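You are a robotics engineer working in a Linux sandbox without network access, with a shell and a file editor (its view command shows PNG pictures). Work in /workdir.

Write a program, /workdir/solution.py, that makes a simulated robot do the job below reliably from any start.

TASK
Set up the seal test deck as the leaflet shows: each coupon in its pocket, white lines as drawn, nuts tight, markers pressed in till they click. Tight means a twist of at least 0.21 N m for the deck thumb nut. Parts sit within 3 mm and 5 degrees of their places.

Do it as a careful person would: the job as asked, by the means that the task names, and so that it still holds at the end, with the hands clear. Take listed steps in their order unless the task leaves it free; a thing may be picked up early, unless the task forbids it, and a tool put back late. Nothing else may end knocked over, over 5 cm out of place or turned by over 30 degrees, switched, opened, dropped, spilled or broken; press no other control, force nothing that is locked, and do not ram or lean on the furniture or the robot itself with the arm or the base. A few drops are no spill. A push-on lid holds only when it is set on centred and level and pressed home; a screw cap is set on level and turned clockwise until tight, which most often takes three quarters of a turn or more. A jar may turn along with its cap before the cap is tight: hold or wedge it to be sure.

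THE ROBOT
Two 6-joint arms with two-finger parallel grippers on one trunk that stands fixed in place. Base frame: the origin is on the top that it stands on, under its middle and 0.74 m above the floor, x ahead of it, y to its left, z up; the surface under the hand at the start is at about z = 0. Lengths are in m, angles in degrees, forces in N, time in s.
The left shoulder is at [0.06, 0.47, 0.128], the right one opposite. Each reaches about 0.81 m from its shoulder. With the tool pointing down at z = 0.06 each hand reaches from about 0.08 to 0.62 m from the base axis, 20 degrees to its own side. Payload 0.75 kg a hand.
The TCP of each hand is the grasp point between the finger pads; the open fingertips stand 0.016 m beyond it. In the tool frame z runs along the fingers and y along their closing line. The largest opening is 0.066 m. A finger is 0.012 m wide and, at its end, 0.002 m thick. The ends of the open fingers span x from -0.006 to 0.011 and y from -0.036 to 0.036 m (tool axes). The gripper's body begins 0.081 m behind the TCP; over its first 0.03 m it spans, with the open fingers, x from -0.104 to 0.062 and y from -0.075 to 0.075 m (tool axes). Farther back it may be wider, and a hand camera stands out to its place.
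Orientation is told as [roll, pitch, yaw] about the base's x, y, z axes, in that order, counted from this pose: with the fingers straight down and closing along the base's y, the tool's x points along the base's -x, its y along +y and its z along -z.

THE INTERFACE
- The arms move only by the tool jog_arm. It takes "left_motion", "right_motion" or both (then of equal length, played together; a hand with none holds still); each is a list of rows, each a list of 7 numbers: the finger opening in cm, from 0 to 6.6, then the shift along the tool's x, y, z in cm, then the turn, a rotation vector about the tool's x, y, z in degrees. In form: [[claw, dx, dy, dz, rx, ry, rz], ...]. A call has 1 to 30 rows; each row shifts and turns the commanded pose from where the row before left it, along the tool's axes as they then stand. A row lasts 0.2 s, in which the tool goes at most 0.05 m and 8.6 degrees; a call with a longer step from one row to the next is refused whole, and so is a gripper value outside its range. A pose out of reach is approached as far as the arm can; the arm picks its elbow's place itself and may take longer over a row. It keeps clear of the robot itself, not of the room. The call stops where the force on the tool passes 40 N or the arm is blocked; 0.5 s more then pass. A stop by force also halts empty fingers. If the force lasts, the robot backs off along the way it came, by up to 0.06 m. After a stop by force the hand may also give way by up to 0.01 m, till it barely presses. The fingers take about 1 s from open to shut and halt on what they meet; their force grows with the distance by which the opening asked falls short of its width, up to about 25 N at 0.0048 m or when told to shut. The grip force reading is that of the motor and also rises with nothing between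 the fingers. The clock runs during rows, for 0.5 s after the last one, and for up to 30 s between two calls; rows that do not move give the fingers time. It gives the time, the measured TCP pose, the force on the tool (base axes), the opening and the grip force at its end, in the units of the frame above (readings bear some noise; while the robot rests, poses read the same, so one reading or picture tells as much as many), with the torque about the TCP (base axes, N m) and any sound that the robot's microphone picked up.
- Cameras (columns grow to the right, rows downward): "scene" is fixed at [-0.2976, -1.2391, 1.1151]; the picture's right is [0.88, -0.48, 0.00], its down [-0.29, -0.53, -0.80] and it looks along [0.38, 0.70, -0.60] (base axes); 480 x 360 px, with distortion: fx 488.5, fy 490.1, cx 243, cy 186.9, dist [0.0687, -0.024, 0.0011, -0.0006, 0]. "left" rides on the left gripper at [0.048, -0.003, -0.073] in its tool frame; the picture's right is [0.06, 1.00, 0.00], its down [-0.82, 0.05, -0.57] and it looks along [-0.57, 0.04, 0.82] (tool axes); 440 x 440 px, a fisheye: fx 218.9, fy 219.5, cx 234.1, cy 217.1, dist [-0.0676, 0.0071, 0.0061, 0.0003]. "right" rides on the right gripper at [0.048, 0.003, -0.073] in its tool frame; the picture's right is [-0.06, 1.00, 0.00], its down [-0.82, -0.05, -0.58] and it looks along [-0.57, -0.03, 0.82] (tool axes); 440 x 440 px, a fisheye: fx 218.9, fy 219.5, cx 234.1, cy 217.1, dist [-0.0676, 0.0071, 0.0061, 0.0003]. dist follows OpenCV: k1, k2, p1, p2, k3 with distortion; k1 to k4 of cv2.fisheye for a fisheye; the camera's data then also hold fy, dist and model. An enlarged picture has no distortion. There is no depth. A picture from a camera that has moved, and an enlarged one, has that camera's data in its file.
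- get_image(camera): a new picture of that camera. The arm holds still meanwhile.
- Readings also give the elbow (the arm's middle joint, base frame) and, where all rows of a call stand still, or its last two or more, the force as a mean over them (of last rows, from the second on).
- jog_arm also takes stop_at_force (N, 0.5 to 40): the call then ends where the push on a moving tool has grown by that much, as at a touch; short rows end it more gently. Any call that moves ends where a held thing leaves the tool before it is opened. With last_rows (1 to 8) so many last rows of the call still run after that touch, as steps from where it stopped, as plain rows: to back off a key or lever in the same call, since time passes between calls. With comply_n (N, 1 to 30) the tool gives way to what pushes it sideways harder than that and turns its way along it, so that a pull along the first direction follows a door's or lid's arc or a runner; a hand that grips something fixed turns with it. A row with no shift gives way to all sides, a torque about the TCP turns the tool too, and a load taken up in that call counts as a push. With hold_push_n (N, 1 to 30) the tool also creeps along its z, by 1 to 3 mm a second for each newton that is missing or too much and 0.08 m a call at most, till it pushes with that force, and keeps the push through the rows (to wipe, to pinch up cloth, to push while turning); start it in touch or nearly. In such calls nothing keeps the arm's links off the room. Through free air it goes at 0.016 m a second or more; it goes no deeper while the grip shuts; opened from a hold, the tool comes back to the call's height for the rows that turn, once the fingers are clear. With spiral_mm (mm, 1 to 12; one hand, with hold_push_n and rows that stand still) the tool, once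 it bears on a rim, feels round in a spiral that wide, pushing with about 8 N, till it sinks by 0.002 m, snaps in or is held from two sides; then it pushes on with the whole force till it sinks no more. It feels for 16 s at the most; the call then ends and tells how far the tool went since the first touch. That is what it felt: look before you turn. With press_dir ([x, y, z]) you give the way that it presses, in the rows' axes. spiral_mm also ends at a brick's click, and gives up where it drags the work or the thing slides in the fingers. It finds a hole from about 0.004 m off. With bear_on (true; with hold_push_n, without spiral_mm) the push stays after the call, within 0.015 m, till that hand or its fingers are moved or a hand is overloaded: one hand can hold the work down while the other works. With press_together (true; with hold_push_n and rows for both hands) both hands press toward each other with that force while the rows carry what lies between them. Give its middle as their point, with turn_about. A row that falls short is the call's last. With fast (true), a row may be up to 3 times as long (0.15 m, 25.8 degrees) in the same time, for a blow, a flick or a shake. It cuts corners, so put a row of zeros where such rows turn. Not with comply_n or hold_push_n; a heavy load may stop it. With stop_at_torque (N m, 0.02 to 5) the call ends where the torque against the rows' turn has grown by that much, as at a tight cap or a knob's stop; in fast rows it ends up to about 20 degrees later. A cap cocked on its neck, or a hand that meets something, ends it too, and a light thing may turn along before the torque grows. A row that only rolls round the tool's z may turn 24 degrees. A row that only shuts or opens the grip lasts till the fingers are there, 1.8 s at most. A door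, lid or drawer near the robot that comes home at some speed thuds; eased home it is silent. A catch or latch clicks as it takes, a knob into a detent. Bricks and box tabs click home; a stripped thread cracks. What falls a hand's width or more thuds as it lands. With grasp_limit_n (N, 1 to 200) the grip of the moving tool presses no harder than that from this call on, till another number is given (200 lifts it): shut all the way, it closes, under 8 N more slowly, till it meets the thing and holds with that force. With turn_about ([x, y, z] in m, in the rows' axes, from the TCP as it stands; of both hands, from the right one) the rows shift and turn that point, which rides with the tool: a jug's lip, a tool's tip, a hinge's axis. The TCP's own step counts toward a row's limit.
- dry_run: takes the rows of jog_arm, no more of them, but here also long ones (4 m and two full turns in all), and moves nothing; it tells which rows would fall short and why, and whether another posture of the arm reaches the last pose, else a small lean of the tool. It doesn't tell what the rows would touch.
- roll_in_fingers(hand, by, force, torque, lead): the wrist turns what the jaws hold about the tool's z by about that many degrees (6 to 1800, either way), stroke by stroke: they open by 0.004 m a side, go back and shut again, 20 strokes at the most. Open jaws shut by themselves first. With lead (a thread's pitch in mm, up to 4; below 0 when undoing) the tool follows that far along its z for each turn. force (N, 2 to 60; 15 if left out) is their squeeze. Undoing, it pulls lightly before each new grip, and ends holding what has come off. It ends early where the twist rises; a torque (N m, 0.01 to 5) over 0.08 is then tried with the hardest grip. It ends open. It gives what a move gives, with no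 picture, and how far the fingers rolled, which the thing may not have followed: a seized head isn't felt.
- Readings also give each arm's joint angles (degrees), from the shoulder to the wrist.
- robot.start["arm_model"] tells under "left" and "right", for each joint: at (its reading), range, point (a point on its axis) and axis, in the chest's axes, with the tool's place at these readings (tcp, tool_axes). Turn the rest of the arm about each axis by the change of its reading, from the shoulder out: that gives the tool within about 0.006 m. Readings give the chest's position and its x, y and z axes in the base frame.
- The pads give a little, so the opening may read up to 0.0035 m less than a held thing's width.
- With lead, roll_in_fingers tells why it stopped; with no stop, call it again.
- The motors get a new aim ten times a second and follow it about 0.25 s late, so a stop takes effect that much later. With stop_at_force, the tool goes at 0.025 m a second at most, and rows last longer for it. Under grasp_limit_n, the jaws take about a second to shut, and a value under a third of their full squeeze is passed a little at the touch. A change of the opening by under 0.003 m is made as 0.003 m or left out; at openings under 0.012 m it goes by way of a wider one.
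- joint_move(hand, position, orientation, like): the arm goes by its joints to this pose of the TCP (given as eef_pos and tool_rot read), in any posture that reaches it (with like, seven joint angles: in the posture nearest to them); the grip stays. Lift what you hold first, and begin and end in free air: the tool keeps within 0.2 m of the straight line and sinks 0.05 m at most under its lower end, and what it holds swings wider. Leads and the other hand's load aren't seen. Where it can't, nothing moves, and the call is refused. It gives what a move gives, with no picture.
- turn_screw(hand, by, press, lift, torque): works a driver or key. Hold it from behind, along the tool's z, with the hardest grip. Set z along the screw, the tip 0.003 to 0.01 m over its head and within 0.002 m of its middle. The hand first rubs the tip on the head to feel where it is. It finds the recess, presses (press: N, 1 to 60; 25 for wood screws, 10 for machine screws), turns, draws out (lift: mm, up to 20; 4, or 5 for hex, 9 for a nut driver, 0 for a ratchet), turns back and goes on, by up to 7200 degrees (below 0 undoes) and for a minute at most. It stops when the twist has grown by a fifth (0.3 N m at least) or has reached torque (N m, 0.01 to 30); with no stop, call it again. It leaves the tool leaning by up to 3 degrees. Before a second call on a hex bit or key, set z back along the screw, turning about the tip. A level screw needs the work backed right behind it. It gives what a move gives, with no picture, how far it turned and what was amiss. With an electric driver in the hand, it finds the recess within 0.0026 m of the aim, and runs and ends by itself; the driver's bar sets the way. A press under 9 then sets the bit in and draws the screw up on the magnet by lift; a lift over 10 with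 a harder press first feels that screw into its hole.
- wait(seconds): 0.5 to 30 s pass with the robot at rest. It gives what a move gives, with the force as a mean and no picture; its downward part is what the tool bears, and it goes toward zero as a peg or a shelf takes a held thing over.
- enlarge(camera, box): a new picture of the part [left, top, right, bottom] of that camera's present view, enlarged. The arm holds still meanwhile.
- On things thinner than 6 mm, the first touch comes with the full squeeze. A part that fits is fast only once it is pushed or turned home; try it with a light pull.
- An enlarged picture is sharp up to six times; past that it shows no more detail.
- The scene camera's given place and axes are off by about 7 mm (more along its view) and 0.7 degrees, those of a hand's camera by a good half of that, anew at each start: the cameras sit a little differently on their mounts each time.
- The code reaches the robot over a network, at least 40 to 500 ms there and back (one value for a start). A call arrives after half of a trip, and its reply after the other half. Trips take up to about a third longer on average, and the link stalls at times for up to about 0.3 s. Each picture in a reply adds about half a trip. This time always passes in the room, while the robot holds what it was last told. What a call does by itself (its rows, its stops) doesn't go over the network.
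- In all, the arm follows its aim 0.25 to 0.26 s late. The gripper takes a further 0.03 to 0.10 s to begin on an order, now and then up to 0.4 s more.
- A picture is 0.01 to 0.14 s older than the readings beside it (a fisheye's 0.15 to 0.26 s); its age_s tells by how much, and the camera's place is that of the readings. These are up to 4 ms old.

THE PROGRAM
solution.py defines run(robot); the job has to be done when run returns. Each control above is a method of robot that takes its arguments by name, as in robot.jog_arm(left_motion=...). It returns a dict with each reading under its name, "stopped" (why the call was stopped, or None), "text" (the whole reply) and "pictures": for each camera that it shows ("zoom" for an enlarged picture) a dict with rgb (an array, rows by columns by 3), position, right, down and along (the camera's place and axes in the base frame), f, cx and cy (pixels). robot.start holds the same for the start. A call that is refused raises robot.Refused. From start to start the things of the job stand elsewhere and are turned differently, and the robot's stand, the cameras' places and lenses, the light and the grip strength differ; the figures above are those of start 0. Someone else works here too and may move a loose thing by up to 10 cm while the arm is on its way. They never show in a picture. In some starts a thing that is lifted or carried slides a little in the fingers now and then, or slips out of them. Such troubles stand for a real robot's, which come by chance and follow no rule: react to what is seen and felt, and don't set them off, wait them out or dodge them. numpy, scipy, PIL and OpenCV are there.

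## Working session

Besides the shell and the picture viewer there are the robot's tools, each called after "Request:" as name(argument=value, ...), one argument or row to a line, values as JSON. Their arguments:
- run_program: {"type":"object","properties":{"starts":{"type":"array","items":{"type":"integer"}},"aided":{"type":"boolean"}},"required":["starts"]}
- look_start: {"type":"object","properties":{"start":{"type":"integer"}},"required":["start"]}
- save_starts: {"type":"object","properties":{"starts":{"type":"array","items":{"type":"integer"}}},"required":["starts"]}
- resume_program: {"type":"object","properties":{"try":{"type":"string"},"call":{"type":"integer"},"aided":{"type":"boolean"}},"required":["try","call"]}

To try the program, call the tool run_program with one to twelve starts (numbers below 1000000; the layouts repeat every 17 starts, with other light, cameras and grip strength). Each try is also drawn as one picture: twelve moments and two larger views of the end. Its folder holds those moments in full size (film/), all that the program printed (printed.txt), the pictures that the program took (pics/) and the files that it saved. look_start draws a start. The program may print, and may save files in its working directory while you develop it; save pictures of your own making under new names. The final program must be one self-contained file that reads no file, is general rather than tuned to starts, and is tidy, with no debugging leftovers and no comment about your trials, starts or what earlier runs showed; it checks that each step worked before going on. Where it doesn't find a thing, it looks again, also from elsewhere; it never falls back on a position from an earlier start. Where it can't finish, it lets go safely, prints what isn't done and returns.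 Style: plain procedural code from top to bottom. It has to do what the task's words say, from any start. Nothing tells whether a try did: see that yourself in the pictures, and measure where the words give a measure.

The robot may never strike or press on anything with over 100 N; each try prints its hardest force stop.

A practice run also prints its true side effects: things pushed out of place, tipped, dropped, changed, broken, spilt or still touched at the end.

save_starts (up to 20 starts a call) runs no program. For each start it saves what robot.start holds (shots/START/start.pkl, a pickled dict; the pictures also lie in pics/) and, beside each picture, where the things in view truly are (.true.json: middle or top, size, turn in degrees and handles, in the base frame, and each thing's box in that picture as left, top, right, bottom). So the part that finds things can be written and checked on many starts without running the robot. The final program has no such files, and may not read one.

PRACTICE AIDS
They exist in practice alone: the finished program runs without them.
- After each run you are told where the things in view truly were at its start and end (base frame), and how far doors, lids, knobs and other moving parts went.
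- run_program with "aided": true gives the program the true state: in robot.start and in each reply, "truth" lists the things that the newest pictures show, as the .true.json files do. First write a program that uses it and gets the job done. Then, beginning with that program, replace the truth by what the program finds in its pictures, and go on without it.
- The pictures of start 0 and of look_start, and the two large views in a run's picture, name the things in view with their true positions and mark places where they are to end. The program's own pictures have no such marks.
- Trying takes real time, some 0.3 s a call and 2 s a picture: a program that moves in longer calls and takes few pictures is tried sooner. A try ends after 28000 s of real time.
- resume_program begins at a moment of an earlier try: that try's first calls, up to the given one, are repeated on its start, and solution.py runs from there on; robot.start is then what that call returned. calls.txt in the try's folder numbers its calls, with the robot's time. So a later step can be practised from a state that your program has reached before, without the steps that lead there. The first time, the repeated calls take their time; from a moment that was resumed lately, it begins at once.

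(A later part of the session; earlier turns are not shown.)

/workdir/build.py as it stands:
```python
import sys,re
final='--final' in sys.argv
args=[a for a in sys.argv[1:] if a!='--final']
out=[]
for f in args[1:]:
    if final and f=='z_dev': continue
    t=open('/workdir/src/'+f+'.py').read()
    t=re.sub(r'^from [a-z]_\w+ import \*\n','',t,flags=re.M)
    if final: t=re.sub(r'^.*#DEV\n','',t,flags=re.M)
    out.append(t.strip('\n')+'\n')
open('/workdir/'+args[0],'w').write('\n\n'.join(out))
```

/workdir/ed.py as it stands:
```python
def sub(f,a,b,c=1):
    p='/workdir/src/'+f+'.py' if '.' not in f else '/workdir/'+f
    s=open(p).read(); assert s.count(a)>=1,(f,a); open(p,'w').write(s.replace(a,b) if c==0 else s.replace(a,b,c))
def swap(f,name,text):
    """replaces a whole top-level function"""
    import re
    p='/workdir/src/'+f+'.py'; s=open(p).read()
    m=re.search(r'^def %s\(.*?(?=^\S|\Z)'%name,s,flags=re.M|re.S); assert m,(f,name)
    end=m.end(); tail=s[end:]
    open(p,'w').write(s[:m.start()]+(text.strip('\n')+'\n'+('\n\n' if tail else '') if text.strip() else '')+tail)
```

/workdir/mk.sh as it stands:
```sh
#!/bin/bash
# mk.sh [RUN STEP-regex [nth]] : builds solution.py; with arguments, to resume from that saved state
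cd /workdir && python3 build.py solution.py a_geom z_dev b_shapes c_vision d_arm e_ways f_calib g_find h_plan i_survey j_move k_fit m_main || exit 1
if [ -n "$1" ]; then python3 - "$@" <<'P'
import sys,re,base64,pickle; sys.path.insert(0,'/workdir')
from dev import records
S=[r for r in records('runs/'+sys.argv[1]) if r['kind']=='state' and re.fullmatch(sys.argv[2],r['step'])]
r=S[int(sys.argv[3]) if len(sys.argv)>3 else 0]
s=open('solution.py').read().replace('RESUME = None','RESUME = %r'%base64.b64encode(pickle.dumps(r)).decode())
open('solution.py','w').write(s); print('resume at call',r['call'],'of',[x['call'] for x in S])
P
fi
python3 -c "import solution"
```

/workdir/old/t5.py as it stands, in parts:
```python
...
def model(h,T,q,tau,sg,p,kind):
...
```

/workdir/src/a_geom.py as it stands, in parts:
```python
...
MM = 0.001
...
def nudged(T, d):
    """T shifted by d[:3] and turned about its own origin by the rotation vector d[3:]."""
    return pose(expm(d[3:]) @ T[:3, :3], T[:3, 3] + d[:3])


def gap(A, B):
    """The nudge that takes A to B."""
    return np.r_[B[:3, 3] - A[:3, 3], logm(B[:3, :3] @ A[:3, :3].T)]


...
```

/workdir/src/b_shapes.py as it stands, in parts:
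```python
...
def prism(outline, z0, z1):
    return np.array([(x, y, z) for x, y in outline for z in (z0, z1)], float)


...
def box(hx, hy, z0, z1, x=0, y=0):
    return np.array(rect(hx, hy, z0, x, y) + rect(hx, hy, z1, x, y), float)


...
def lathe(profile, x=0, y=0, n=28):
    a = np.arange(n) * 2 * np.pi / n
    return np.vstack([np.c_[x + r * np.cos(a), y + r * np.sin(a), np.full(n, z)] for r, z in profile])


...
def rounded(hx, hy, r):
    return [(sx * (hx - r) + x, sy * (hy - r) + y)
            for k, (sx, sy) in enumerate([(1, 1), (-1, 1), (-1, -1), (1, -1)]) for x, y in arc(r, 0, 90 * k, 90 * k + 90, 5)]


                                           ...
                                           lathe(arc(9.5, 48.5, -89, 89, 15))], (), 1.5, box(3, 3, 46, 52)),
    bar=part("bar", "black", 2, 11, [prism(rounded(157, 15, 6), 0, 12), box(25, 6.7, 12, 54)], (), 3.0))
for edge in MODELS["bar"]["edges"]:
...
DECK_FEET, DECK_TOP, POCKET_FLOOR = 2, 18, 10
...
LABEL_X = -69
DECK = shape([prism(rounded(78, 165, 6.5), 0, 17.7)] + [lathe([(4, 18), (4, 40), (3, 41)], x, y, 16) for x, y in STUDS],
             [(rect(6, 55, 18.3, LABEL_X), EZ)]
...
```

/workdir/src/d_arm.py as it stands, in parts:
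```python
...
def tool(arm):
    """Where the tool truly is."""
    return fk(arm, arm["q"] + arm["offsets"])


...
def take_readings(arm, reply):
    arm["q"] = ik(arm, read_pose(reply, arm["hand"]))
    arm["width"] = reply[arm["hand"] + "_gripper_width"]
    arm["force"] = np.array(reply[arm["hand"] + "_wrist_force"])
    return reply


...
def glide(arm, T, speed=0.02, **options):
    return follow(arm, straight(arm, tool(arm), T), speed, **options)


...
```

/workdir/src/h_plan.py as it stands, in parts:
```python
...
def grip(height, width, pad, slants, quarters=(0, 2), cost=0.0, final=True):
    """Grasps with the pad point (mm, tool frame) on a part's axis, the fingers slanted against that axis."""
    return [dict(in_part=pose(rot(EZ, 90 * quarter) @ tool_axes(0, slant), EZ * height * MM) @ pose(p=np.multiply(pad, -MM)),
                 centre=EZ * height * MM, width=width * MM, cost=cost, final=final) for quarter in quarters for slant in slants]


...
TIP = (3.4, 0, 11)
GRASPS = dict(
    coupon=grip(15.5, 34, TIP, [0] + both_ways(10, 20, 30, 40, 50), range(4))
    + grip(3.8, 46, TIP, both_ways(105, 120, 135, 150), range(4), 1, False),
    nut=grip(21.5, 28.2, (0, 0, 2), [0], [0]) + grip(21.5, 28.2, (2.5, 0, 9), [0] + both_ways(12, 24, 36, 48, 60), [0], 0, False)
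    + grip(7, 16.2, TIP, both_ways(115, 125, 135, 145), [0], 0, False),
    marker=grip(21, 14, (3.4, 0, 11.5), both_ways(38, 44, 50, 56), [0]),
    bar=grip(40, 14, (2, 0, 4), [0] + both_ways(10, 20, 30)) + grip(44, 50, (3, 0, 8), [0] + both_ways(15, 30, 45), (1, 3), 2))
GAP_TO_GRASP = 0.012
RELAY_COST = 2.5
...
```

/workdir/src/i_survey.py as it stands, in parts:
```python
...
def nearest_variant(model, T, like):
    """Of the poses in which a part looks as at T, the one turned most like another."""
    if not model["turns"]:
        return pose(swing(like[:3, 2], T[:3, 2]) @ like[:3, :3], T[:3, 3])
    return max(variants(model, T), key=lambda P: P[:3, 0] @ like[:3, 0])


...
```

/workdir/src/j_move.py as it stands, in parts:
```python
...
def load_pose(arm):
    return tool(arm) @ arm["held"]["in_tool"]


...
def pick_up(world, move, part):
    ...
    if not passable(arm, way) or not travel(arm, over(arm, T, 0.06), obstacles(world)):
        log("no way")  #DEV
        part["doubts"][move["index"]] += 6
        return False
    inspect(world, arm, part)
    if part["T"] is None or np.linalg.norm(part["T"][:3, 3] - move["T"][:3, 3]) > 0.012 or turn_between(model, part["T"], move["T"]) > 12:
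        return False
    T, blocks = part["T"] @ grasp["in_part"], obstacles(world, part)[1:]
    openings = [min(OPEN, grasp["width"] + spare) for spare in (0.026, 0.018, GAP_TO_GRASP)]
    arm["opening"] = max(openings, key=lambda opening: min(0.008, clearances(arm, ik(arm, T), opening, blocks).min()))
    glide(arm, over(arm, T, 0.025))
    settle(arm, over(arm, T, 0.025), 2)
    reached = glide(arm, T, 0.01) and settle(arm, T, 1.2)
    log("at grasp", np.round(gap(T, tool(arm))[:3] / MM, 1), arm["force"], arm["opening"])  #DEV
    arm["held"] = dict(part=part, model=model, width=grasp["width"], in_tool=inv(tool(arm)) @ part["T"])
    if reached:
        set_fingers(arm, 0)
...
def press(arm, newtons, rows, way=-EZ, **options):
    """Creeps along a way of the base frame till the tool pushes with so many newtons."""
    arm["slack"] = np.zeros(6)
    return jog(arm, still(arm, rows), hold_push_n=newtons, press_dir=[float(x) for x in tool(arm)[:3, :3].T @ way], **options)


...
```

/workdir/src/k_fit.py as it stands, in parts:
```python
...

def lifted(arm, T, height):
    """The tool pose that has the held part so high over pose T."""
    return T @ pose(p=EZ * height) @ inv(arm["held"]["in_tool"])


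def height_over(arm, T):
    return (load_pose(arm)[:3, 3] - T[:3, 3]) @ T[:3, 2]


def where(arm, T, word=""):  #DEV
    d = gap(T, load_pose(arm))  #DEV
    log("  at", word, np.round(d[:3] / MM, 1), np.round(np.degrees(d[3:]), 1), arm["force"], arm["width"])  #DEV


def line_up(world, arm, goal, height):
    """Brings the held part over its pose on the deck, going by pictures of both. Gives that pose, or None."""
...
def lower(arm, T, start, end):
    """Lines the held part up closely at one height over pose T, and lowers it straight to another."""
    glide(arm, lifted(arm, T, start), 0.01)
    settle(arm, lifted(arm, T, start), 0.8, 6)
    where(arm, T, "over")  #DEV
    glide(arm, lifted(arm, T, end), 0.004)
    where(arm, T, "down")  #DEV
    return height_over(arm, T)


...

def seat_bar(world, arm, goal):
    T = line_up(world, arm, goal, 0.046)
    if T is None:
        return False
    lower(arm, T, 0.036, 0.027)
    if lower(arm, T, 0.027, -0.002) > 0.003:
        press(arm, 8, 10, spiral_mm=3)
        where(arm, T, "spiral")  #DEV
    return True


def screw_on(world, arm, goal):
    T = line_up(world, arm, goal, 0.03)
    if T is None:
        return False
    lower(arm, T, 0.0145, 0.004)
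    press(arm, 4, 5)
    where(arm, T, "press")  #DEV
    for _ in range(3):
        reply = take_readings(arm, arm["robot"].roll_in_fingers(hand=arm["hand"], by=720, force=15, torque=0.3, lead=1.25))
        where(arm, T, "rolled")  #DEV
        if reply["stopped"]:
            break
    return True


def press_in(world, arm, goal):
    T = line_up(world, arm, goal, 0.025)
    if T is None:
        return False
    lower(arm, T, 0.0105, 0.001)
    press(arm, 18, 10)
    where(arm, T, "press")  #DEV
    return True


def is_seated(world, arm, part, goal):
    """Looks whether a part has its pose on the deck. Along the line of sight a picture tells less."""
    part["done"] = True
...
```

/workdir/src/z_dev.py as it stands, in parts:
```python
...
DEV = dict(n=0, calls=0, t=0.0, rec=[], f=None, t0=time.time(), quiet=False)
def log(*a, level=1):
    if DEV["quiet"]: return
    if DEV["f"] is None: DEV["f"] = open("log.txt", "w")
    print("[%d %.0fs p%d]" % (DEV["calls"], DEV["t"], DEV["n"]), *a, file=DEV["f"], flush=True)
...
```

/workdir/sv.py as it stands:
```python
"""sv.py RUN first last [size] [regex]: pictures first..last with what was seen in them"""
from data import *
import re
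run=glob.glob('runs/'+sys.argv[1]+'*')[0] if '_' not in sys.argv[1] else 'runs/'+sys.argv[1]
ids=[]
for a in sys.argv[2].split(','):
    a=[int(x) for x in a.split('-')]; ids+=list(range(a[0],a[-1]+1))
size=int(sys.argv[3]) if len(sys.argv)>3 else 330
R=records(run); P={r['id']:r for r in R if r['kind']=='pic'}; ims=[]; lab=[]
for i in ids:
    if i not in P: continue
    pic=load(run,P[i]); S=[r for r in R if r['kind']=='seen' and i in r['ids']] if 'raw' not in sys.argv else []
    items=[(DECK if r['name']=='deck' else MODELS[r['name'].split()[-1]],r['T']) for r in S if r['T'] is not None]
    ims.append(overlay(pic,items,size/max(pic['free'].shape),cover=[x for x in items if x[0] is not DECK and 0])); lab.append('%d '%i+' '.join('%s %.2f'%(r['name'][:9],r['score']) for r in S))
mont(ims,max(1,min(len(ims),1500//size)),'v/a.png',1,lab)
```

View /workdir/v/a.png

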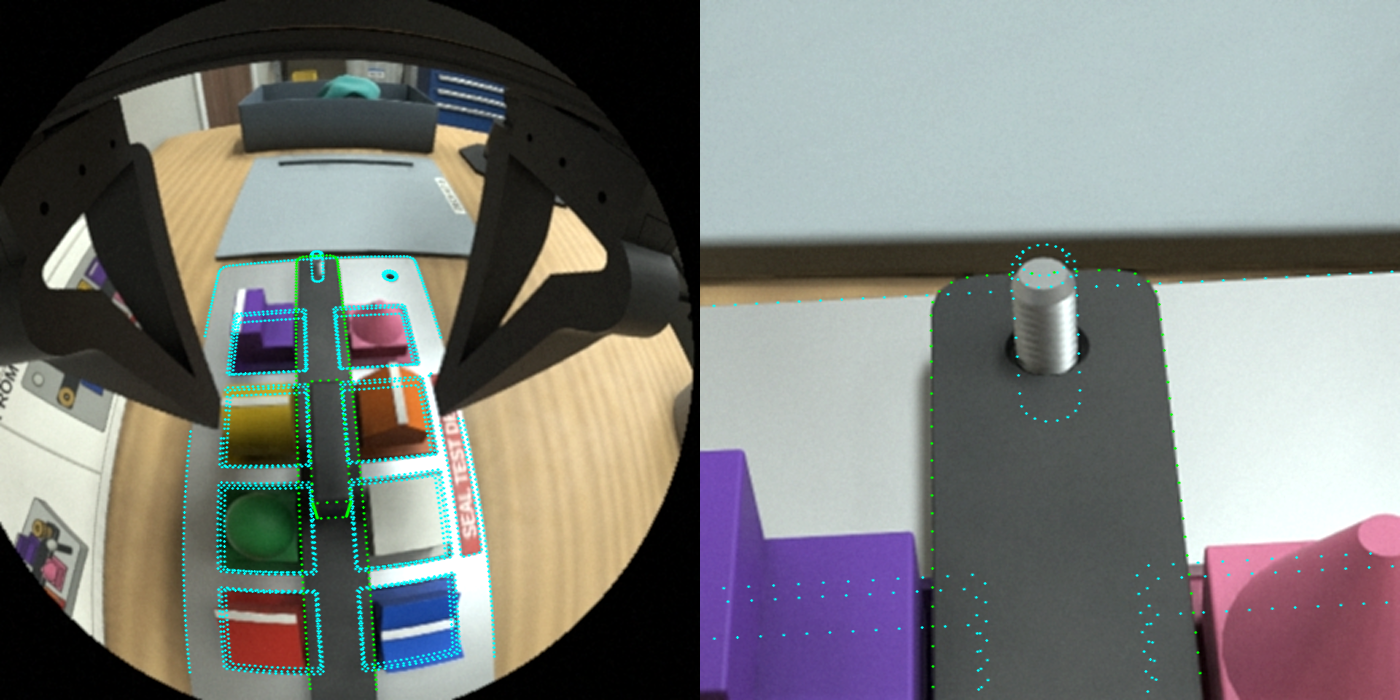

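```bash
cd /workdir && python3 - <<'E'
from ed import *
sub('b_shapes','[prism(rounded(157, 15, 6), 0, 12), box(25, 6.7, 12, 54)]','[prism(rounded(157, 15, 6), 0, 10), box(25, 6.7, 10, 52)]')
sub('b_shapes','prism(rounded(78, 165, 6.5), 0, 17.7)] + [lathe([(4, 18), (4, 40), (3, 41)]','prism(rounded(78, 165, 6.5), -DECK_FEET, 17.7)] + [lathe([(4, 18), (4, 38), (3, 39)]')
sub('h_plan','coupon=grip(15.5, 34,','coupon=grip(16.5, 34,')
sub('h_plan','grip(7, 16.2, TIP','grip(5.5, 16.2, TIP')
sub('h_plan','grip(21.5, 28.2, (0, 0, 2), [0], [0])','grip(21.5, 27.5, (0, 0, 3), [0], [0])')
sub('h_plan','GAP_TO_GRASP = 0.012','GAP_TO_GRASP = 0.011')
sub('j_move','for spare in (0.026, 0.018, GAP_TO_GRASP)]','for spare in dict(bar=(0.026, 0.018), marker=(0.018,)).get(model["kind"], ()) + (GAP_TO_GRASP,)]')
swap('d_arm','settle','''
def settle(arm, T, mm=1.0, tries=5, upright=1.0):
    """Corrects until the readings put the tool within so many mm of T; upright is the share with which height counts.
    Small misses are partly scatter."""
    for left in range(tries, -1, -1):
        miss = gap(tool(arm), T)
        size = max(np.linalg.norm(miss[:3] * [1, 1, upright]) / MM, 1.5 * np.degrees(np.linalg.norm(miss[3:])))
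        log("   settle", np.round(miss[:3] / MM, 1), np.round(np.degrees(miss[3:]), 2), level=2)  #DEV
        if size < mm or not left:
            return size < mm + 2.5
        if not glide(arm, nudged(tool(arm), miss * np.interp(size, (1, 5), (0.55, 0.95))), 0.01):
            return False
''')
sub('k_fit','settle(arm, lifted(arm, T, start), 0.8, 6)','settle(arm, lifted(arm, T, start), 0.9, 6, 0.3)')
swap('k_fit','seat_bar','''
def seat_bar(world, arm, goal):
    T = line_up(world, arm, goal, 0.046)
    if T is None:
        return False
    lower(arm, T, 0.036, 0.027)
    if lower(arm, T, 0.0245, 0.014) < 0.0165:
        glide(arm, lifted(arm, T, -0.002), 0.004)
    if height_over(arm, T) > 0.003:
        press(arm, 8, 10, spiral_mm=3)
        where(arm, T, "spiral")  #DEV
    return True
''')
swap('k_fit','screw_on','''
def screw_on(world, arm, goal):
    """Sets a nut on its stud and rolls it down till the twist is reached."""
    T = line_up(world, arm, goal, 0.028)
    if T is None:
        return False
    if lower(arm, T, 0.0125, 0.004) > THREAD + 0.0015:
        press(arm, 6, 8, spiral_mm=3)
        where(arm, T, "spiral")  #DEV
    height = height_over(arm, T)
    for _ in range(7):
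        reply = take_readings(arm, arm["robot"].roll_in_fingers(hand=arm["hand"], by=480, force=15, torque=TWIST, lead=PITCH / MM))
        where(arm, T, "rolled")  #DEV
        if reply["stopped"]:
            return "torque asked" in reply["stopped"]
        height = max(0, height - PITCH * reply["fingers rolled"] / 360)
        arm["opening"], arm["slack"] = arm["width"], np.zeros(6)
        settle(arm, lifted(arm, nearest_variant(arm["held"]["model"], T, load_pose(arm)), height + 0.001), 1.5, 3)
    return False
''')
sub('k_fit','def lifted(','PITCH, THREAD, TWIST = 0.00125, 0.0065, 0.32\n\n\ndef lifted(')
swap('k_fit','press_in','''
def press_in(world, arm, goal):
    T = line_up(world, arm, goal, 0.025)
    if T is None:
        return False
    if lower(arm, T, 0.0105, 0.001) > 0.0055:
        press(arm, 6, 8, spiral_mm=3)
        where(arm, T, "spiral")  #DEV
    press(arm, 18, 10)
    where(arm, T, "press")  #DEV
    return True
''')
E
./mk.sh
```

```text
(no output)
```

Request:
run_program(
  starts=[36,37],
)

```text
start 36: the program ran to its end; ended at 1186 s after 499 calls; force stops 1, the hardest at 45 N; side effects: none; picture: runs/013_start36/film.png
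truly, at the start (base frame, m): deck plate middle [0.375, -0.013, 0.021], turned -94.0 degrees; ramp coupon middle [0.489, 0.375, 0.028], turned 64.0 degrees; dome coupon middle [0.38, -0.334, 0.026], turned -90.0 degrees; barrel coupon middle [0.36, 0.289, 0.027], turned -90.0 degrees; step coupon middle [0.449, -0.336, 0.027], turned 19.0 degrees; groove coupon middle [0.205, -0.236, 0.018], turned -170.0 degrees; flat coupon middle [0.343, 0.4, 0.023], turned 164.0 degrees; ridge coupon middle [0.299, -0.273, 0.027], turned -43.0 degrees; cone coupon middle [0.528, 0.268, 0.023], turned -101.0 degrees; clamp bar middle [0.37, -0.409, 0.043], turned 0.0 degrees; deck thumb nut middle [0.207, 0.157, 0.014], turned -123.0 degrees; tracking marker middle [0.266, 0.259, 0.016], turned 43.0 degrees; deck thumb nut middle [0.139, 0.184, 0.014], turned -23.0 degrees; tracking marker middle [0.414, 0.445, 0.008], turned 112.0 degrees; deck leaflet middle [0.622, -0.028, 0.133], turned -88.0 degrees; coupon board middle [0.37, 0.299, 0.011], turned -90.0 degrees
truly, at the end (base frame, m): deck plate middle [0.375, 0.002, 0.021], turned -94.0 degrees; ramp coupon middle [0.414, 0.086, 0.032], turned -94.0 degrees; dome coupon middle [0.411, 0.028, 0.03], turned -94.0 degrees; barrel coupon middle [0.406, -0.03, 0.031], turned -94.0 degrees; step coupon middle [0.403, -0.088, 0.031], turned -4.0 degrees; groove coupon middle [0.347, 0.091, 0.03], turned 86.0 degrees; flat coupon middle [0.343, 0.033, 0.027], turned 86.0 degrees; ridge coupon middle [0.339, -0.025, 0.031], turned -4.0 degrees; cone coupon middle [0.335, -0.083, 0.031], turned 176.0 degrees; clamp bar middle [0.374, 0.003, 0.047], turned -94.0 degrees; deck thumb nut middle [0.349, 0.126, 0.033], turned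 -32.0 degrees; tracking marker middle [0.266, 0.259, 0.016], turned 43.0 degrees; deck thumb nut middle [0.384, 0.144, 0.043], turned 173.0 degrees; tracking marker middle [0.414, 0.445, 0.008], turned 112.0 degrees; yellow hose plug middle [0.282, 0.492, 0.015], turned -178.0 degrees; red hose plug middle [0.316, 0.492, 0.015], turned 0.0 degrees
Not done: nut

start 37: the program ran to its end; ended at 1168 s after 555 calls; force stops 1, the hardest at 46 N; side effects: none; picture: runs/013_start37/film.png
truly, at the start (base frame, m): deck plate middle [0.368, -0.021, 0.021], turned -89.0 degrees; ramp coupon middle [0.593, 0.309, 0.02], turned -133.0 degrees; dome coupon middle [0.352, -0.345, 0.026], turned -89.0 degrees; barrel coupon middle [0.36, 0.289, 0.027], turned -90.0 degrees; step coupon middle [0.216, -0.26, 0.027], turned -155.0 degrees; groove coupon middle [0.444, -0.322, 0.026], turned 25.0 degrees; flat coupon middle [0.248, 0.264, 0.023], turned 82.0 degrees; ridge coupon middle [0.231, -0.36, 0.027], turned -41.0 degrees; cone coupon middle [0.216, 0.363, 0.023], turned 66.0 degrees; clamp bar middle [0.343, -0.42, 0.043], turned 1.0 degrees; deck thumb nut middle [0.21, 0.137, 0.014], turned 25.0 degrees; tracking marker middle [0.365, 0.184, 0.016], turned 114.0 degrees; deck thumb nut middle [0.34, 0.431, 0.014], turned 117.0 degrees; tracking marker middle [0.203, 0.188, 0.008], turned -148.0 degrees; coupon board middle [0.37, 0.299, 0.011], turned -90.0 degrees; deck leaflet middle [0.617, -0.05, 0.133], turned -90.0 degrees
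truly, at the end (base frame, m): deck plate middle [0.366, -0.02, 0.021], turned -88.0 degrees; ramp coupon middle [0.398, 0.067, 0.032], turned -88.0 degrees; dome coupon middle [0.398, 0.009, 0.03], turned -179.0 degrees; barrel coupon middle [0.4, -0.048, 0.031], turned -88.0 degrees; step coupon middle [0.402, -0.107, 0.031], turned 2.0 degrees; groove coupon middle [0.329, 0.065, 0.03], turned -89.0 degrees; flat coupon middle [0.331, 0.007, 0.027], turned 2.0 degrees; ridge coupon middle [0.333, -0.05, 0.031], turned 2.0 degrees; cone coupon middle [0.333, -0.108, 0.031], turned -178.0 degrees; clamp bar middle [0.365, -0.021, 0.047], turned -88.0 degrees; deck thumb nut middle [0.362, 0.122, 0.044], turned 97.0 degrees; tracking marker middle [0.365, 0.184, 0.016], turned 114.0 degrees; deck thumb nut middle [0.395, 0.098, 0.033], turned 169.0 degrees; tracking marker middle [0.203, 0.188, 0.008], turned -148.0 degrees; red hose plug middle [0.316, 0.492, 0.015], turned 0.0 degrees; yellow hose plug middle [0.282, 0.492, 0.015], turned -178.0 degrees
Not done: nut
```

```bash
cd /workdir && ./lg 013_start36 70 999 "===|seated|stop|spiral|no way" | grep -v "> jog" | cut -c1-130 | head -50; n=$(./lg 013_start36 0 999 "=== bar" | head -1 | sed 's/\[\([0-9]*\).*/\1/'); W=200 ./lg 013_start36 $n | head -60
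```

```text
[70 152s p34] === ramp left final 1.0 lean 2 grasp 22
[96 210s p40] seated? ramp [ 0. -0.6 2.3] along -2.4 across 0.1 turn 0.1
[96 210s p40] === dome right final 1.4 lean 9 grasp 78
[119 256s p44] at spiral [ 0.6 -0.2 -0.7] [-0.4 -0.1 -0. ] [-0.1 -0.9 -0.3] 0.0329
[124 261s p46] seated? dome [-0. 0.2 1.1] along -1.1 across 0.1 turn 1.3
[124 261s p46] === barrel left final 2.1 lean 19 grasp 4
[142 300s p50] at spiral [-1.6 -0. -0.1] [-0.8 -0.1 -0.4] [ 0.2 -0.5 1.5] 0.0329
[147 306s p52] seated? barrel [-0.7 -0.7 5.5] along -5.6 across 0.8 turn 1.2
[147 306s p52] === step right final 1.0 lean 0 grasp 109
[166 346s p56] at spiral [ 0.7 -0.6 -0.8] [ 0.7 -0.7 -0. ] [0.6 0.2 3. ] 0.0329
[171 351s p58] seated? step [ 0.4 0.2 -0.7] along 0.6 across 0.6 turn 1.0
[171 351s p58] === flat left final 1.0 lean 1 grasp 0
[191 394s p62] at spiral [ 1.2 -0.3 -0.5] [ 0.1 -1.7 -0.1] [ 1.1 -1.6 3.8] 0.0329
[196 399s p64] seated? flat [ 0. -1.3 -0.4] along 0.4 across 1.3 turn 3.0
[196 399s p64] === groove right final 2.0 lean 21 grasp 80
[218 443s p68] at spiral [ 0.9 -0.2 -0.4] [ 1.2 -0.4 0.3] [-1.4 -1.5 -1.5] 0.0331
[223 449s p70] seated? groove [-0.2 0.9 5.4] along -5.4 across 0.6 turn 1.7
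[223 449s p70] === ridge right final 1.0 lean 1 grasp 87
[243 486s p74] at spiral [ 0.3 1.5 -1.2] [ 1.3 -0.3 -0. ] [-0.5 0.6 3.3] 0.0329
[248 492s p76] seated? ridge [ 0.4 0.1 -0.1] along 0.1 across 0.4 turn 0.8
[248 492s p76] === cone left final 2.1 lean 12 grasp 3
[269 546s p80] at spiral [ 0.4 -2.5 -0.6] [-2.5 -0.3 -2.1] [-0.9 -3.4 5.9] 0.0329
[274 552s p82] seated? cone [ 0.4 -0.1 -0.5] along 0.4 across 0.5 turn 0.3
[274 552s p82] === bar right final 0.5 lean 1 grasp 28
[307 604s p91] seated? bar [ 0. -3.1 -5.8] along 6.4 across 1.4 turn 1.1
[307 604s p91] === bar right final 1.5 lean 9 grasp 30
[350 666s p103] at spiral [ 0.2 1.2 -0.2] [ 1.1 -0.7 -0.2] [-0.6 -0.6 0.3] 0.0137
[356 671s p106] seated? bar [-0.5 -1.7 -4.7] along 4.9 across 0.8 turn 0.9
[356 671s p106] === nut left final 0.1 lean 5 grasp 0
[395 938s p110] > roll_in_fingers ['fingers rolled: 338.0', 'strokes: 5', 'stopped: the twist at the wrist rose to the torque aske
[400 943s p112] seated? nut [-1.1 -1.3 -2.7] along 3.1 across 0.8 turn 9.9
[400 943s p112] === nut left final 0.2 lean 10 grasp 0
[414 969s p114] stop left stopped in row 6 (left hand): the held thing left the tool; the commanded pose is now the measured one [
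[417 974s p114] === nut left final 0.0 lean 2 grasp 0
[421 979s p116] === nut left final 0.1 lean 6 grasp 0
[437 1006s p120] === nut left final 0.0 lean 7 grasp 0
[441 1009s p122] === nut left final 0.1 lean 2 grasp 0
[466 1055s p126] stop left stopped in row 6 (left hand): the force on the tool passed its limit at 45 N (the readings are from aft
[467 1072s p126] at spiral [-0. -1. 18.2] [-1.3 -1.1 -0.3] [ 0.6 -0.1 2.3] 0.0246
[468 1115s p126] > roll_in_fingers ['fingers rolled: 180.0', 'strokes: 2', 'stopped: the grip shut on nothing']
[471 1121s p126] === nut left final 0.0 lean 2 grasp 0
[475 1126s p128] === nut left relay 4.4 lean 31 grasp 8
[480 1140s p130] stop left None ["left hand out of reach, approached as far as the arm can: row 2 (row 2: the arm would meet the r
[481 1141s p130] stop left None ["left hand out of reach, approached as far as the arm can: row 1 (row 1: the arm would meet the r
[482 1142s p130] stop left None ["left hand out of reach, approached as far as the arm can: row 1 (row 1: the arm would meet the r
[485 1148s p130] === nut right relay 7.3 lean 41 grasp 28
[486 1151s p130] stop left None ["left hand out of reach, approached as far as the arm can: row 2 (row 2: the arm would meet the r
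[490 1162s p130] no way
[490 1162s p130] === nut right relay 8.6 lean 41 grasp 29
[491 1162s p130] no way
[124 261s p46] inspect dome 0.86 ([-1.0, 0.2, 1.4], 'turned 0.9 tilt 1.6')
[124 261s p46] deck 0.61 [-0.2 0.6 -0.1] [ 0.2 0.6 -0. ]
[124 261s p46] seated? dome [-0. 0.2 1.1] along -1.1 across 0.1 turn 1.3
[124 261s p46] === barrel left final 2.1 lean 19 grasp 4
[129 272s p48] inspect barrel 1.11 ([0.9, -0.2, 2.5], 'turned 1.6 tilt 0.4')
[132 278s p48] at grasp [-0. 0.2 0.2] [0.5 0.2 0.5] 0.045
[133 280s p48] shut 0.0329
[134 282s p48] line up barrel 1.7
[137 287s p50] hold 0.8 [-0.2 0.3 -0.3] [-0. 0.1 0.1] w 0.0329 [(0.76), (0.76), (0.76), (0.34), (0.57), (0.76), (0.76)]
[137 287s p50] deck 0.65 [-0.3 -1.1 0.7] [0. 0.4 0. ]
[140 292s p50] at over [-0.8 0.3 11.7] [ 0. 0.2 -0. ] [-3.8 3.9 -1.8] 0.0329
[141 294s p50] at down [-0. -1.4 6.2] [-0.6 -0.1 -0.1] [-4.2 6.9 8.2] 0.0329
[142 300s p50] > jog_arm ['the left tool went since the first touch: [-0.0013, 0.0014, -0.0066]', 'stopped in row 10 (left hand): it sank and bears again, or is held from two sides; the commanded pose
[142 300s p50] at spiral [-1.6 -0. -0.1] [-0.8 -0.1 -0.4] [ 0.2 -0.5 1.5] 0.0329
[147 306s p52] inspect barrel 0.98 ([0.7, -1.0, 5.9], 'turned 1.4 tilt 1.5')
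[147 306s p52] deck 0.58 [-0.6 -1.4 0.4] [-0.4 -0.1 0. ]
[147 306s p52] seated? barrel [-0.7 -0.7 5.5] along -5.6 across 0.8 turn 1.2
[147 306s p52] === step right final 1.0 lean 0 grasp 109
[152 315s p54] inspect step 1.03 ([0.7, -0.3, 1.4], 'turned 0.7 tilt 0.4')
[155 322s p54] at grasp [ 0.7 -0.2 -0.2] [-0.3 0.2 0.6] 0.045
[156 323s p54] shut 0.0329
[157 325s p54] line up step 1.2
[160 329s p56] hold 0.6 [-0.7 -0. -0.5] [-0.2 -0.7 0.1] w 0.0329 [(0.56), (0.56), (0.56), (0.32), (0.34), (0.56), (0.56)]
[160 329s p56] deck 0.66 [0.1 0.8 0. ] [-0.1 0.3 -0. ]
[164 336s p56] at over [-0.4 -0.3 10.2] [-0.2 -0.1 0.2] [-0.8 -0.4 -1.6] 0.0329
[165 339s p56] at down [1.8 3. 6.7] [ 0.5 -0.5 -0.1] [-2.6 -2.2 13.3] 0.0329
[166 346s p56] > jog_arm ['the right tool went since the first touch: [-0.0013, -0.0037, -0.0076]', 'stopped in row 10 (right hand): it sank and bears again, or is held from two sides; the commanded p
[166 346s p56] at spiral [ 0.7 -0.6 -0.8] [ 0.7 -0.7 -0. ] [0.6 0.2 3. ] 0.0329
[171 351s p58] inspect step 0.94 ([-0.6, 0.7, -0.5], 'turned 0.5 tilt 0.6')
[171 351s p58] deck 0.68 [-0.2 0.6 -0.1] [ 0. 0.9 -0.1]
[171 351s p58] seated? step [ 0.4 0.2 -0.7] along 0.6 across 0.6 turn 1.0
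[171 351s p58] === flat left final 1.0 lean 1 grasp 0
[176 362s p60] inspect flat 1.1 ([1.2, -0.3, 2.6], 'turned 1.2 tilt 0.2')
[178 367s p60] at grasp [0.4 0.7 0.8] [0.3 0.9 1.1] 0.045
[179 368s p60] shut 0.0329
[180 370s p60] line up flat 0.7
[183 375s p62] hold 0.55 [-0.1 0.1 -0.7] [ 0.1 -0.1 -0.1] w 0.0329 [(0.51), (0.51), (0.42), (0.37), (0.18), (0.49), (0.42)]
[183 375s p62] deck 0.63 [-0.7 -0.6 0.1] [0.3 0.1 0.1]
[189 385s p62] at over [-0.7 0.2 10.3] [0.1 0.1 0.3] [ 0.6 -1.1 -2. ] 0.0329
[190 388s p62] at down [ 1.3 -3.2 7.1] [-1. -0.5 0.3] [ 1.2 -0.3 10.6] 0.0329
[191 394s p62] > jog_arm ['the left tool went since the first touch: [-0.0009, 0.0025, -0.0074]', 'stopped in row 10 (left hand): it sank and bears again, or is held from two sides; the commanded pose
[191 394s p62] at spiral [ 1.2 -0.3 -0.5] [ 0.1 -1.7 -0.1] [ 1.1 -1.6 3.8] 0.0329
[196 399s p64] inspect flat 0.73 ([-1.3, -1.6, 0.5], 'turned 4.1 tilt 2.7')
[196 399s p64] deck 0.64 [-0.7 -0.7 0.5] [0.2 0.2 0. ]
[196 399s p64] seated? flat [ 0. -1.3 -0.4] along 0.4 across 1.3 turn 3.0
[196 399s p64] === groove right final 2.0 lean 21 grasp 80
[201 408s p66] inspect groove 1.04 ([0.3, 0.6, -0.3], 'turned 0.7 tilt 0.6')
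[204 414s p66] at grasp [-0.7 -0.3 -0.3] [0.9 2.4 0. ] 0.045
[205 416s p66] shut 0.0331
[206 418s p66] line up groove 1.7
[209 423s p68] hold 0.7 [-0.8 0. -0.2] [ 0.1 -0.7 -0. ] w 0.0331 [(0.66), (0.6), (0.66), (0.37), (0.15), (0.66), (0.45)]
[209 423s p68] deck 0.64 [-0. 0.2 -0.1] [-0.3 0.8 0. ]
[216 434s p68] at over [ 1. 0.8 10.8] [ 0.1 0. -0.1] [ 0.3 0.9 -1. ] 0.0331
[217 436s p68] at down [1.8 1.9 6.4] [ 0.8 -0.4 -0.1] [-0.7 -2.3 10.7] 0.0331
[218 443s p68] > jog_arm ['the right tool went since the first touch: [-0.001, -0.0021, -0.0068]', 'stopped in row 10 (right hand): it sank and bears again, or is held from two sides; the commanded po
[218 443s p68] at spiral [ 0.9 -0.2 -0.4] [ 1.2 -0.4 0.3] [-1.4 -1.5 -1.5] 0.0331
[223 449s p70] inspect groove 0.93 ([-1.1, 1.8, 7.2], 'turned 1.2 tilt 1.9')
[223 449s p70] deck 0.71 [0. 0.7 0.6] [0.2 0.4 0. ]
[223 449s p70] seated? groove [-0.2 0.9 5.4] along -5.4 across 0.6 turn 1.7
[223 449s p70] === ridge right final 1.0 lean 1 grasp 87
```

```bash
cd /workdir && W=170 ./lg 013_start36 274 470 | grep -v "> jog\|fingers rolled: 480" | sed 's/\[([0-9].*//' | head -80
```

```text
[274 552s p82] inspect cone 0.81 ([-0.0, 1.8, -0.3], 'turned 3.1 tilt 0.2')
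[274 552s p82] deck 0.64 [-1.8 -0.8 -0.3] [-0.1 0.1 0.2]
[274 552s p82] seated? cone [ 0.4 -0.1 -0.5] along 0.4 across 0.5 turn 0.3
[274 552s p82] === bar right final 0.5 lean 1 grasp 28
[280 561s p85] inspect bar 0.88 ([1.4, 0.3, 2.1], 'turned 1.1 tilt 0.4')
[286 572s p85] at grasp [-0.6 -0.3 0.2] [-0.1 0.6 -1.3] 0.04
[287 574s p85] shut 0.0137
[288 576s p85] line up bar 0.5
[292 581s p88] hold 0.69 [0.2 0.1 0.1] [-0. 0.1 0. ] w 0.0137 
[292 581s p88] deck 0.77 [-0.1 0.3 0.1] [-0.2 0.4 0.1]
[297 590s p88] at over [ 0.7 -0.5 34.2] [-0.2 0.1 -0.2] [ 2.8 1.3 -3.4] 0.0137
[298 592s p88] at down [-0.2 0.6 23.1] [0.1 0.2 0.2] [ 2.5 4.2 -4. ] 0.0137
[299 593s p88] at over [-0.3 -0. 23.6] [0. 0.2 0.2] [ 2.7 4.3 -3.5] 0.0137
[300 595s p88] at down [ 0.9 0. 16. ] [ 0.1 -0.3 -0.1] [ 2.5 1.1 -2.2] 0.0137
[307 604s p91] inspect bar 0.86 ([-1.0, -3.6, -7.7], 'turned 1.2 tilt 1.3')
[307 604s p91] deck 0.74 [-0.2 0.2 0.4] [-0.1 0.1 0.1]
[307 604s p91] seated? bar [ 0. -3.1 -5.8] along 6.4 across 1.4 turn 1.1
[307 604s p91] === bar right final 1.5 lean 9 grasp 30
[312 608s p94] inspect bar 0.88 ([0.0, 1.4, 0.5], 'turned 0.2 tilt 1.2')
[321 623s p94] at grasp [ 1. 0. -1.7] [2.6 2. 0.5] 0.025
[322 625s p94] shut 0.0137
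[323 627s p94] line up bar 0.8
[327 629s p97] hold 0.61 [ 1.1 0.1 -2.7] [-0.1 0.8 0.2] w 0.0137 
[327 629s p97] deck 0.74 [0.2 1. 0.7] [-0.1 0.3 0. ]
[331 632s p100] hold 0.63 [ 3.1 0.2 -1.9] [-0.3 0.9 0. ] w 0.0137 
[331 632s p100] deck 0.74 [0. 0.5 0.1] [-0.1 0.4 0.1]
[335 635s p103] hold 0.68 [-0. 0.1 -0.1] [-0.1 0.1 -0. ] w 0.0137 
[335 635s p103] deck 0.75 [0.1 0.4 0.1] [-0.1 0.3 0.1]
[340 644s p103] at over [-0.3 -0.2 36.6] [-0.2 0. 0. ] [-2.3 -2.2 -4.7] 0.0137
[341 646s p103] at down [ 1.1 1.3 26.6] [ 0.2 -0.3 -0.1] [ 0. -1.1 -2.4] 0.0137
[348 655s p103] at over [-1.1 -1.6 22.4] [-0.4 0.4 -0.1] [ 0.9 1.5 -5.4] 0.0137
[349 657s p103] at down [ 1.4 2.1 20.5] [ 0.5 -0.4 -0.2] [ 1. 0.3 -1.8] 0.0137
[350 666s p103] at spiral [ 0.2 1.2 -0.2] [ 1.1 -0.7 -0.2] [-0.6 -0.6 0.3] 0.0137
[356 671s p106] inspect bar 0.86 ([-1.0, -2.8, -4.2], 'turned 2.1 tilt 1.0')
[356 671s p106] deck 0.73 [-0.1 0.6 0.4] [-0.1 0.2 0.1]
[356 671s p106] seated? bar [-0.5 -1.7 -4.7] along 4.9 across 0.8 turn 0.9
[356 671s p106] === nut left final 0.1 lean 5 grasp 0
[361 683s p108] inspect nut 1.04 ([3.4, 2.0, 0.6], 'turned 4.9 tilt 0.0')
[367 694s p108] at grasp [-0.5 -0.3 0.5] [ 0. -0.8 0.2] 0.0385
[368 695s p108] shut 0.0277
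[369 697s p108] line up nut -0.3
[372 704s p110] hold 0.79 [ 0.1 0.2 -0. ] [0.1 0.1 0. ] w 0.0277 
[372 704s p110] deck 0.5 [-0.4 0.1 0.1] [ 0. 0.1 -0. ]
[377 713s p110] at over [-0. 0.8 11. ] [0.1 0.3 0.3] [ 0.4 -0.3 -2.7] 0.0277
[378 715s p110] at down [ 0.5 -0.6 7.1] [-0.5 -0.1 0. ] [-1.1 1.1 0. ] 0.0277
[379 754s p110] at rolled [ 2.6 -1.4 5.6] [-0.3 0.1 62. ] [ 0.3 0.5 -0.4] 0.0439
[383 789s p110] at rolled [ 1.7 -0.6 1.6] [ 0.2 -0.2 -56.2] [-1.7 1.5 -0.9] 0.0433
[387 841s p110] at rolled [ 0.8 -2.4 -5.8] [-0.7 -0.5 5.8] [-0.9 1.3 0.8] 0.0653
[391 886s p110] at rolled [ 2.1 -2.4 -4.8] [-1.5 -0.6 69. ] [ 0.3 -0.9 -0.7] 0.0439
[395 938s p110] > roll_in_fingers ['fingers rolled: 338.0', 'strokes: 5', 'stopped: the twist at the wrist rose to the torque asked for']
[395 938s p110] at rolled [-11.9 -2.2 -1.8] [ 1.4 1.4 -33.1] [0.6 1.2 0.5] 0.0658
[400 943s p112] inspect nut 0.74 ([-0.7, 1.6, -0.6], 'turned 10.9 tilt 10.4')
[400 943s p112] deck 0.62 [-3.9 1.9 1.9] [-0.7 0.1 2.1]
[400 943s p112] seated? nut [-1.1 -1.3 -2.7] along 3.1 across 0.8 turn 9.9
[400 943s p112] === nut left final 0.2 lean 10 grasp 0
[404 951s p114] inspect nut 0.7 ([3.6, 2.7, 0.6], 'turned 10.8 tilt 1.9')
[411 963s p114] at grasp [-0.3 -0.2 -0.4] [-1.7 0.8 -0.9] 0.0385
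[412 965s p114] shut 0.0277
[413 967s p114] line up nut -0.3
[414 969s p114] stop left stopped in row 6 (left hand): the held thing left the tool; the commanded pose is now the measured one ['stopped in row 6 (left hand): the held 
[417 974s p114] === nut left final 0.0 lean 2 grasp 0
[421 979s p116] inspect nut 0.96 ([-8.5, 0.2, -61.4], 'turned 7.4 tilt 5.6')
[421 979s p116] === nut left final 0.1 lean 6 grasp 0
[425 984s p118] inspect nut 0.85 ([-2.8, 1.3, 1.1], 'turned 6.1 tilt 2.0')
[429 992s p118] at grasp [-0.4 0.4 -0.4] [-1.1 1.6 1.4] 0.0385
[430 993s p118] shut 0.0263
[431 995s p118] line up nut -0.3
[434 999s p120] hold 0.71 [ 3.2 0.1 -1.8] [ 0. 7.3 -0. ] w 0.0265 
[434 999s p120] deck 0.25 [ 1.1 5.4 -3.9] [-2. 0.8 -0.9]
[437 1006s p120] === nut left final 0.0 lean 7 grasp 0
[441 1009s p122] inspect nut 0.6 ([25.2, 2.4, -42.5], 'turned 66.4 tilt 73.8')
[441 1009s p122] === nut left final 0.1 lean 2 grasp 0
[445 1019s p124] inspect nut 1.05 ([1.0, 1.6, -0.1], 'turned 2.3 tilt 0.0')
[453 1031s p124] at grasp [ 0.5 1.8 -0.7] [ 0.9 0.3 -2.1] 0.0385
[454 1033s p124] shut 0.0276
[455 1035s p124] line up nut -0.1
[458 1040s p126] hold 0.61 [0.2 0.2 0.2] [0. 0.7 0. ] w 0.0276 
[458 1040s p126] deck 0.52 [-1.5 -1.6 -0.5] [ 0.2 -0.4 0.2]
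[465 1053s p126] at over [ 1.6 -2.3 18.1] [-0.6 -0.6 -0.1] [ 5. -6.8 25.4] 0.0247
[466 1055s p126] stop left stopped in row 6 (left hand): the force on the tool passed its limit at 45 N (the readings are from after the stop); the commanded pose is now 
```

```bash
cd /workdir && W=170 ./lg 013_start37 300 470 "===|at |roll_in.*stopped|seated|deck|stop " | grep -v "> jog" | sed 's/\[([0-9].*//' | sed -n '/=== nut/,$p' | head -36; python3 sv.py 013_start36 109-114,90,91 370
```

```text
[380 620s p113] === nut left final 0.1 lean 4 grasp 0
[389 638s p115] at grasp [-0.6 -0. -0.7] [-0.7 -1.4 -0.8] 0.0385
[394 648s p117] deck 0.48 [-0.2 -0.9 0.8] [-0.3 0.2 0.1]
[401 657s p117] at over [-1.1 1. 11.6] [0.3 0.2 0. ] [ 0.9 0.8 -1.7] 0.0278
[402 658s p117] at down [ 1.5 -3.3 9.1] [-0.9 -0.6 0.1] [ 0.8 -0.7 4.8] 0.0278
[403 671s p117] at spiral [0.8 0. 5.3] [-1.8 -1.1 -0.2] [-0.5 1.2 2.4] 0.0276
[404 712s p117] at rolled [-1.9 0.6 -6.6] [-1.3 1.4 62.1] [-0.2 0.7 -1.4] 0.0432
[408 746s p117] at rolled [1.8 3.4 3.2] [ 0.9 -1. -56.9] [-0.8 1.5 -1.2] 0.044
[411 806s p117] at rolled [ 1.5 -1.9 -9.4] [0.4 0.7 6.1] [0.2 0. 0.4] 0.066
[414 894s p117] > roll_in_fingers ['fingers rolled: 479.0', 'strokes: 6', 'stopped: the twist at the wrist rose to the torque asked for']
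[414 894s p117] at rolled [ -0.7 -0. -15.6] [ 0.5 -1.2 0.6] [ 0.8 -0.2 0.5] 0.066
[419 898s p119] deck 0.56 [-1. -0.9 1.1] [-0.3 -0.4 -0. ]
[419 898s p119] seated? nut [ 0.8 -1.5 -2.8] along 3.2 across 0.6 turn 6.5
[419 898s p119] === nut left final 0.1 lean 7 grasp 0
[420 898s p119] === nut left final 1.1 lean 2 grasp 0
[430 913s p121] at grasp [-0.3 0.5 0.1] [ 1. 0.4 -2. ] 0.0385
[435 920s p123] deck 0.43 [-0.7 -0.5 0.9] [-0.3 0.6 -0.2]
[442 931s p123] at over [ 3.2 -0.2 17.9] [-0.5 -0.5 0.4] [-0.4 5.7 29.1] 0.0246
[443 932s p123] stop left stopped in row 4 (left hand): the force on the tool passed its limit at 46 N (the readings are from after the stop); the commanded pose is now t
[443 932s p123] at down [ 3.3 0.1 18.3] [-0.5 -0.5 0.3] [ 0.2 -1.2 4. ] 0.0246
[444 950s p123] at spiral [ 4.9 1.2 18.5] [-1.5 -0.7 -1.2] [-2.2 -1.6 5.2] 0.0246
[445 972s p123] > roll_in_fingers ['fingers rolled: 110.0', 'strokes: 2', 'stopped: the grip shut on nothing']
[445 972s p123] at rolled [14.9 3.5 18.5] [ 0.3 0.2 70.7] [0.7 0.5 2.5] 0.0
[448 976s p123] === nut left final 1.1 lean 1 grasp 0
[452 984s p125] === nut left final 1.7 lean 4 grasp 0
[453 984s p125] === nut left relay 4.2 lean 7 grasp 1
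[454 984s p125] === nut left relay 4.3 lean 5 grasp 2
[455 984s p125] === nut left relay 4.4 lean 5 grasp 3
[459 998s p127] === nut left relay 2.6 lean 4 grasp 1
```

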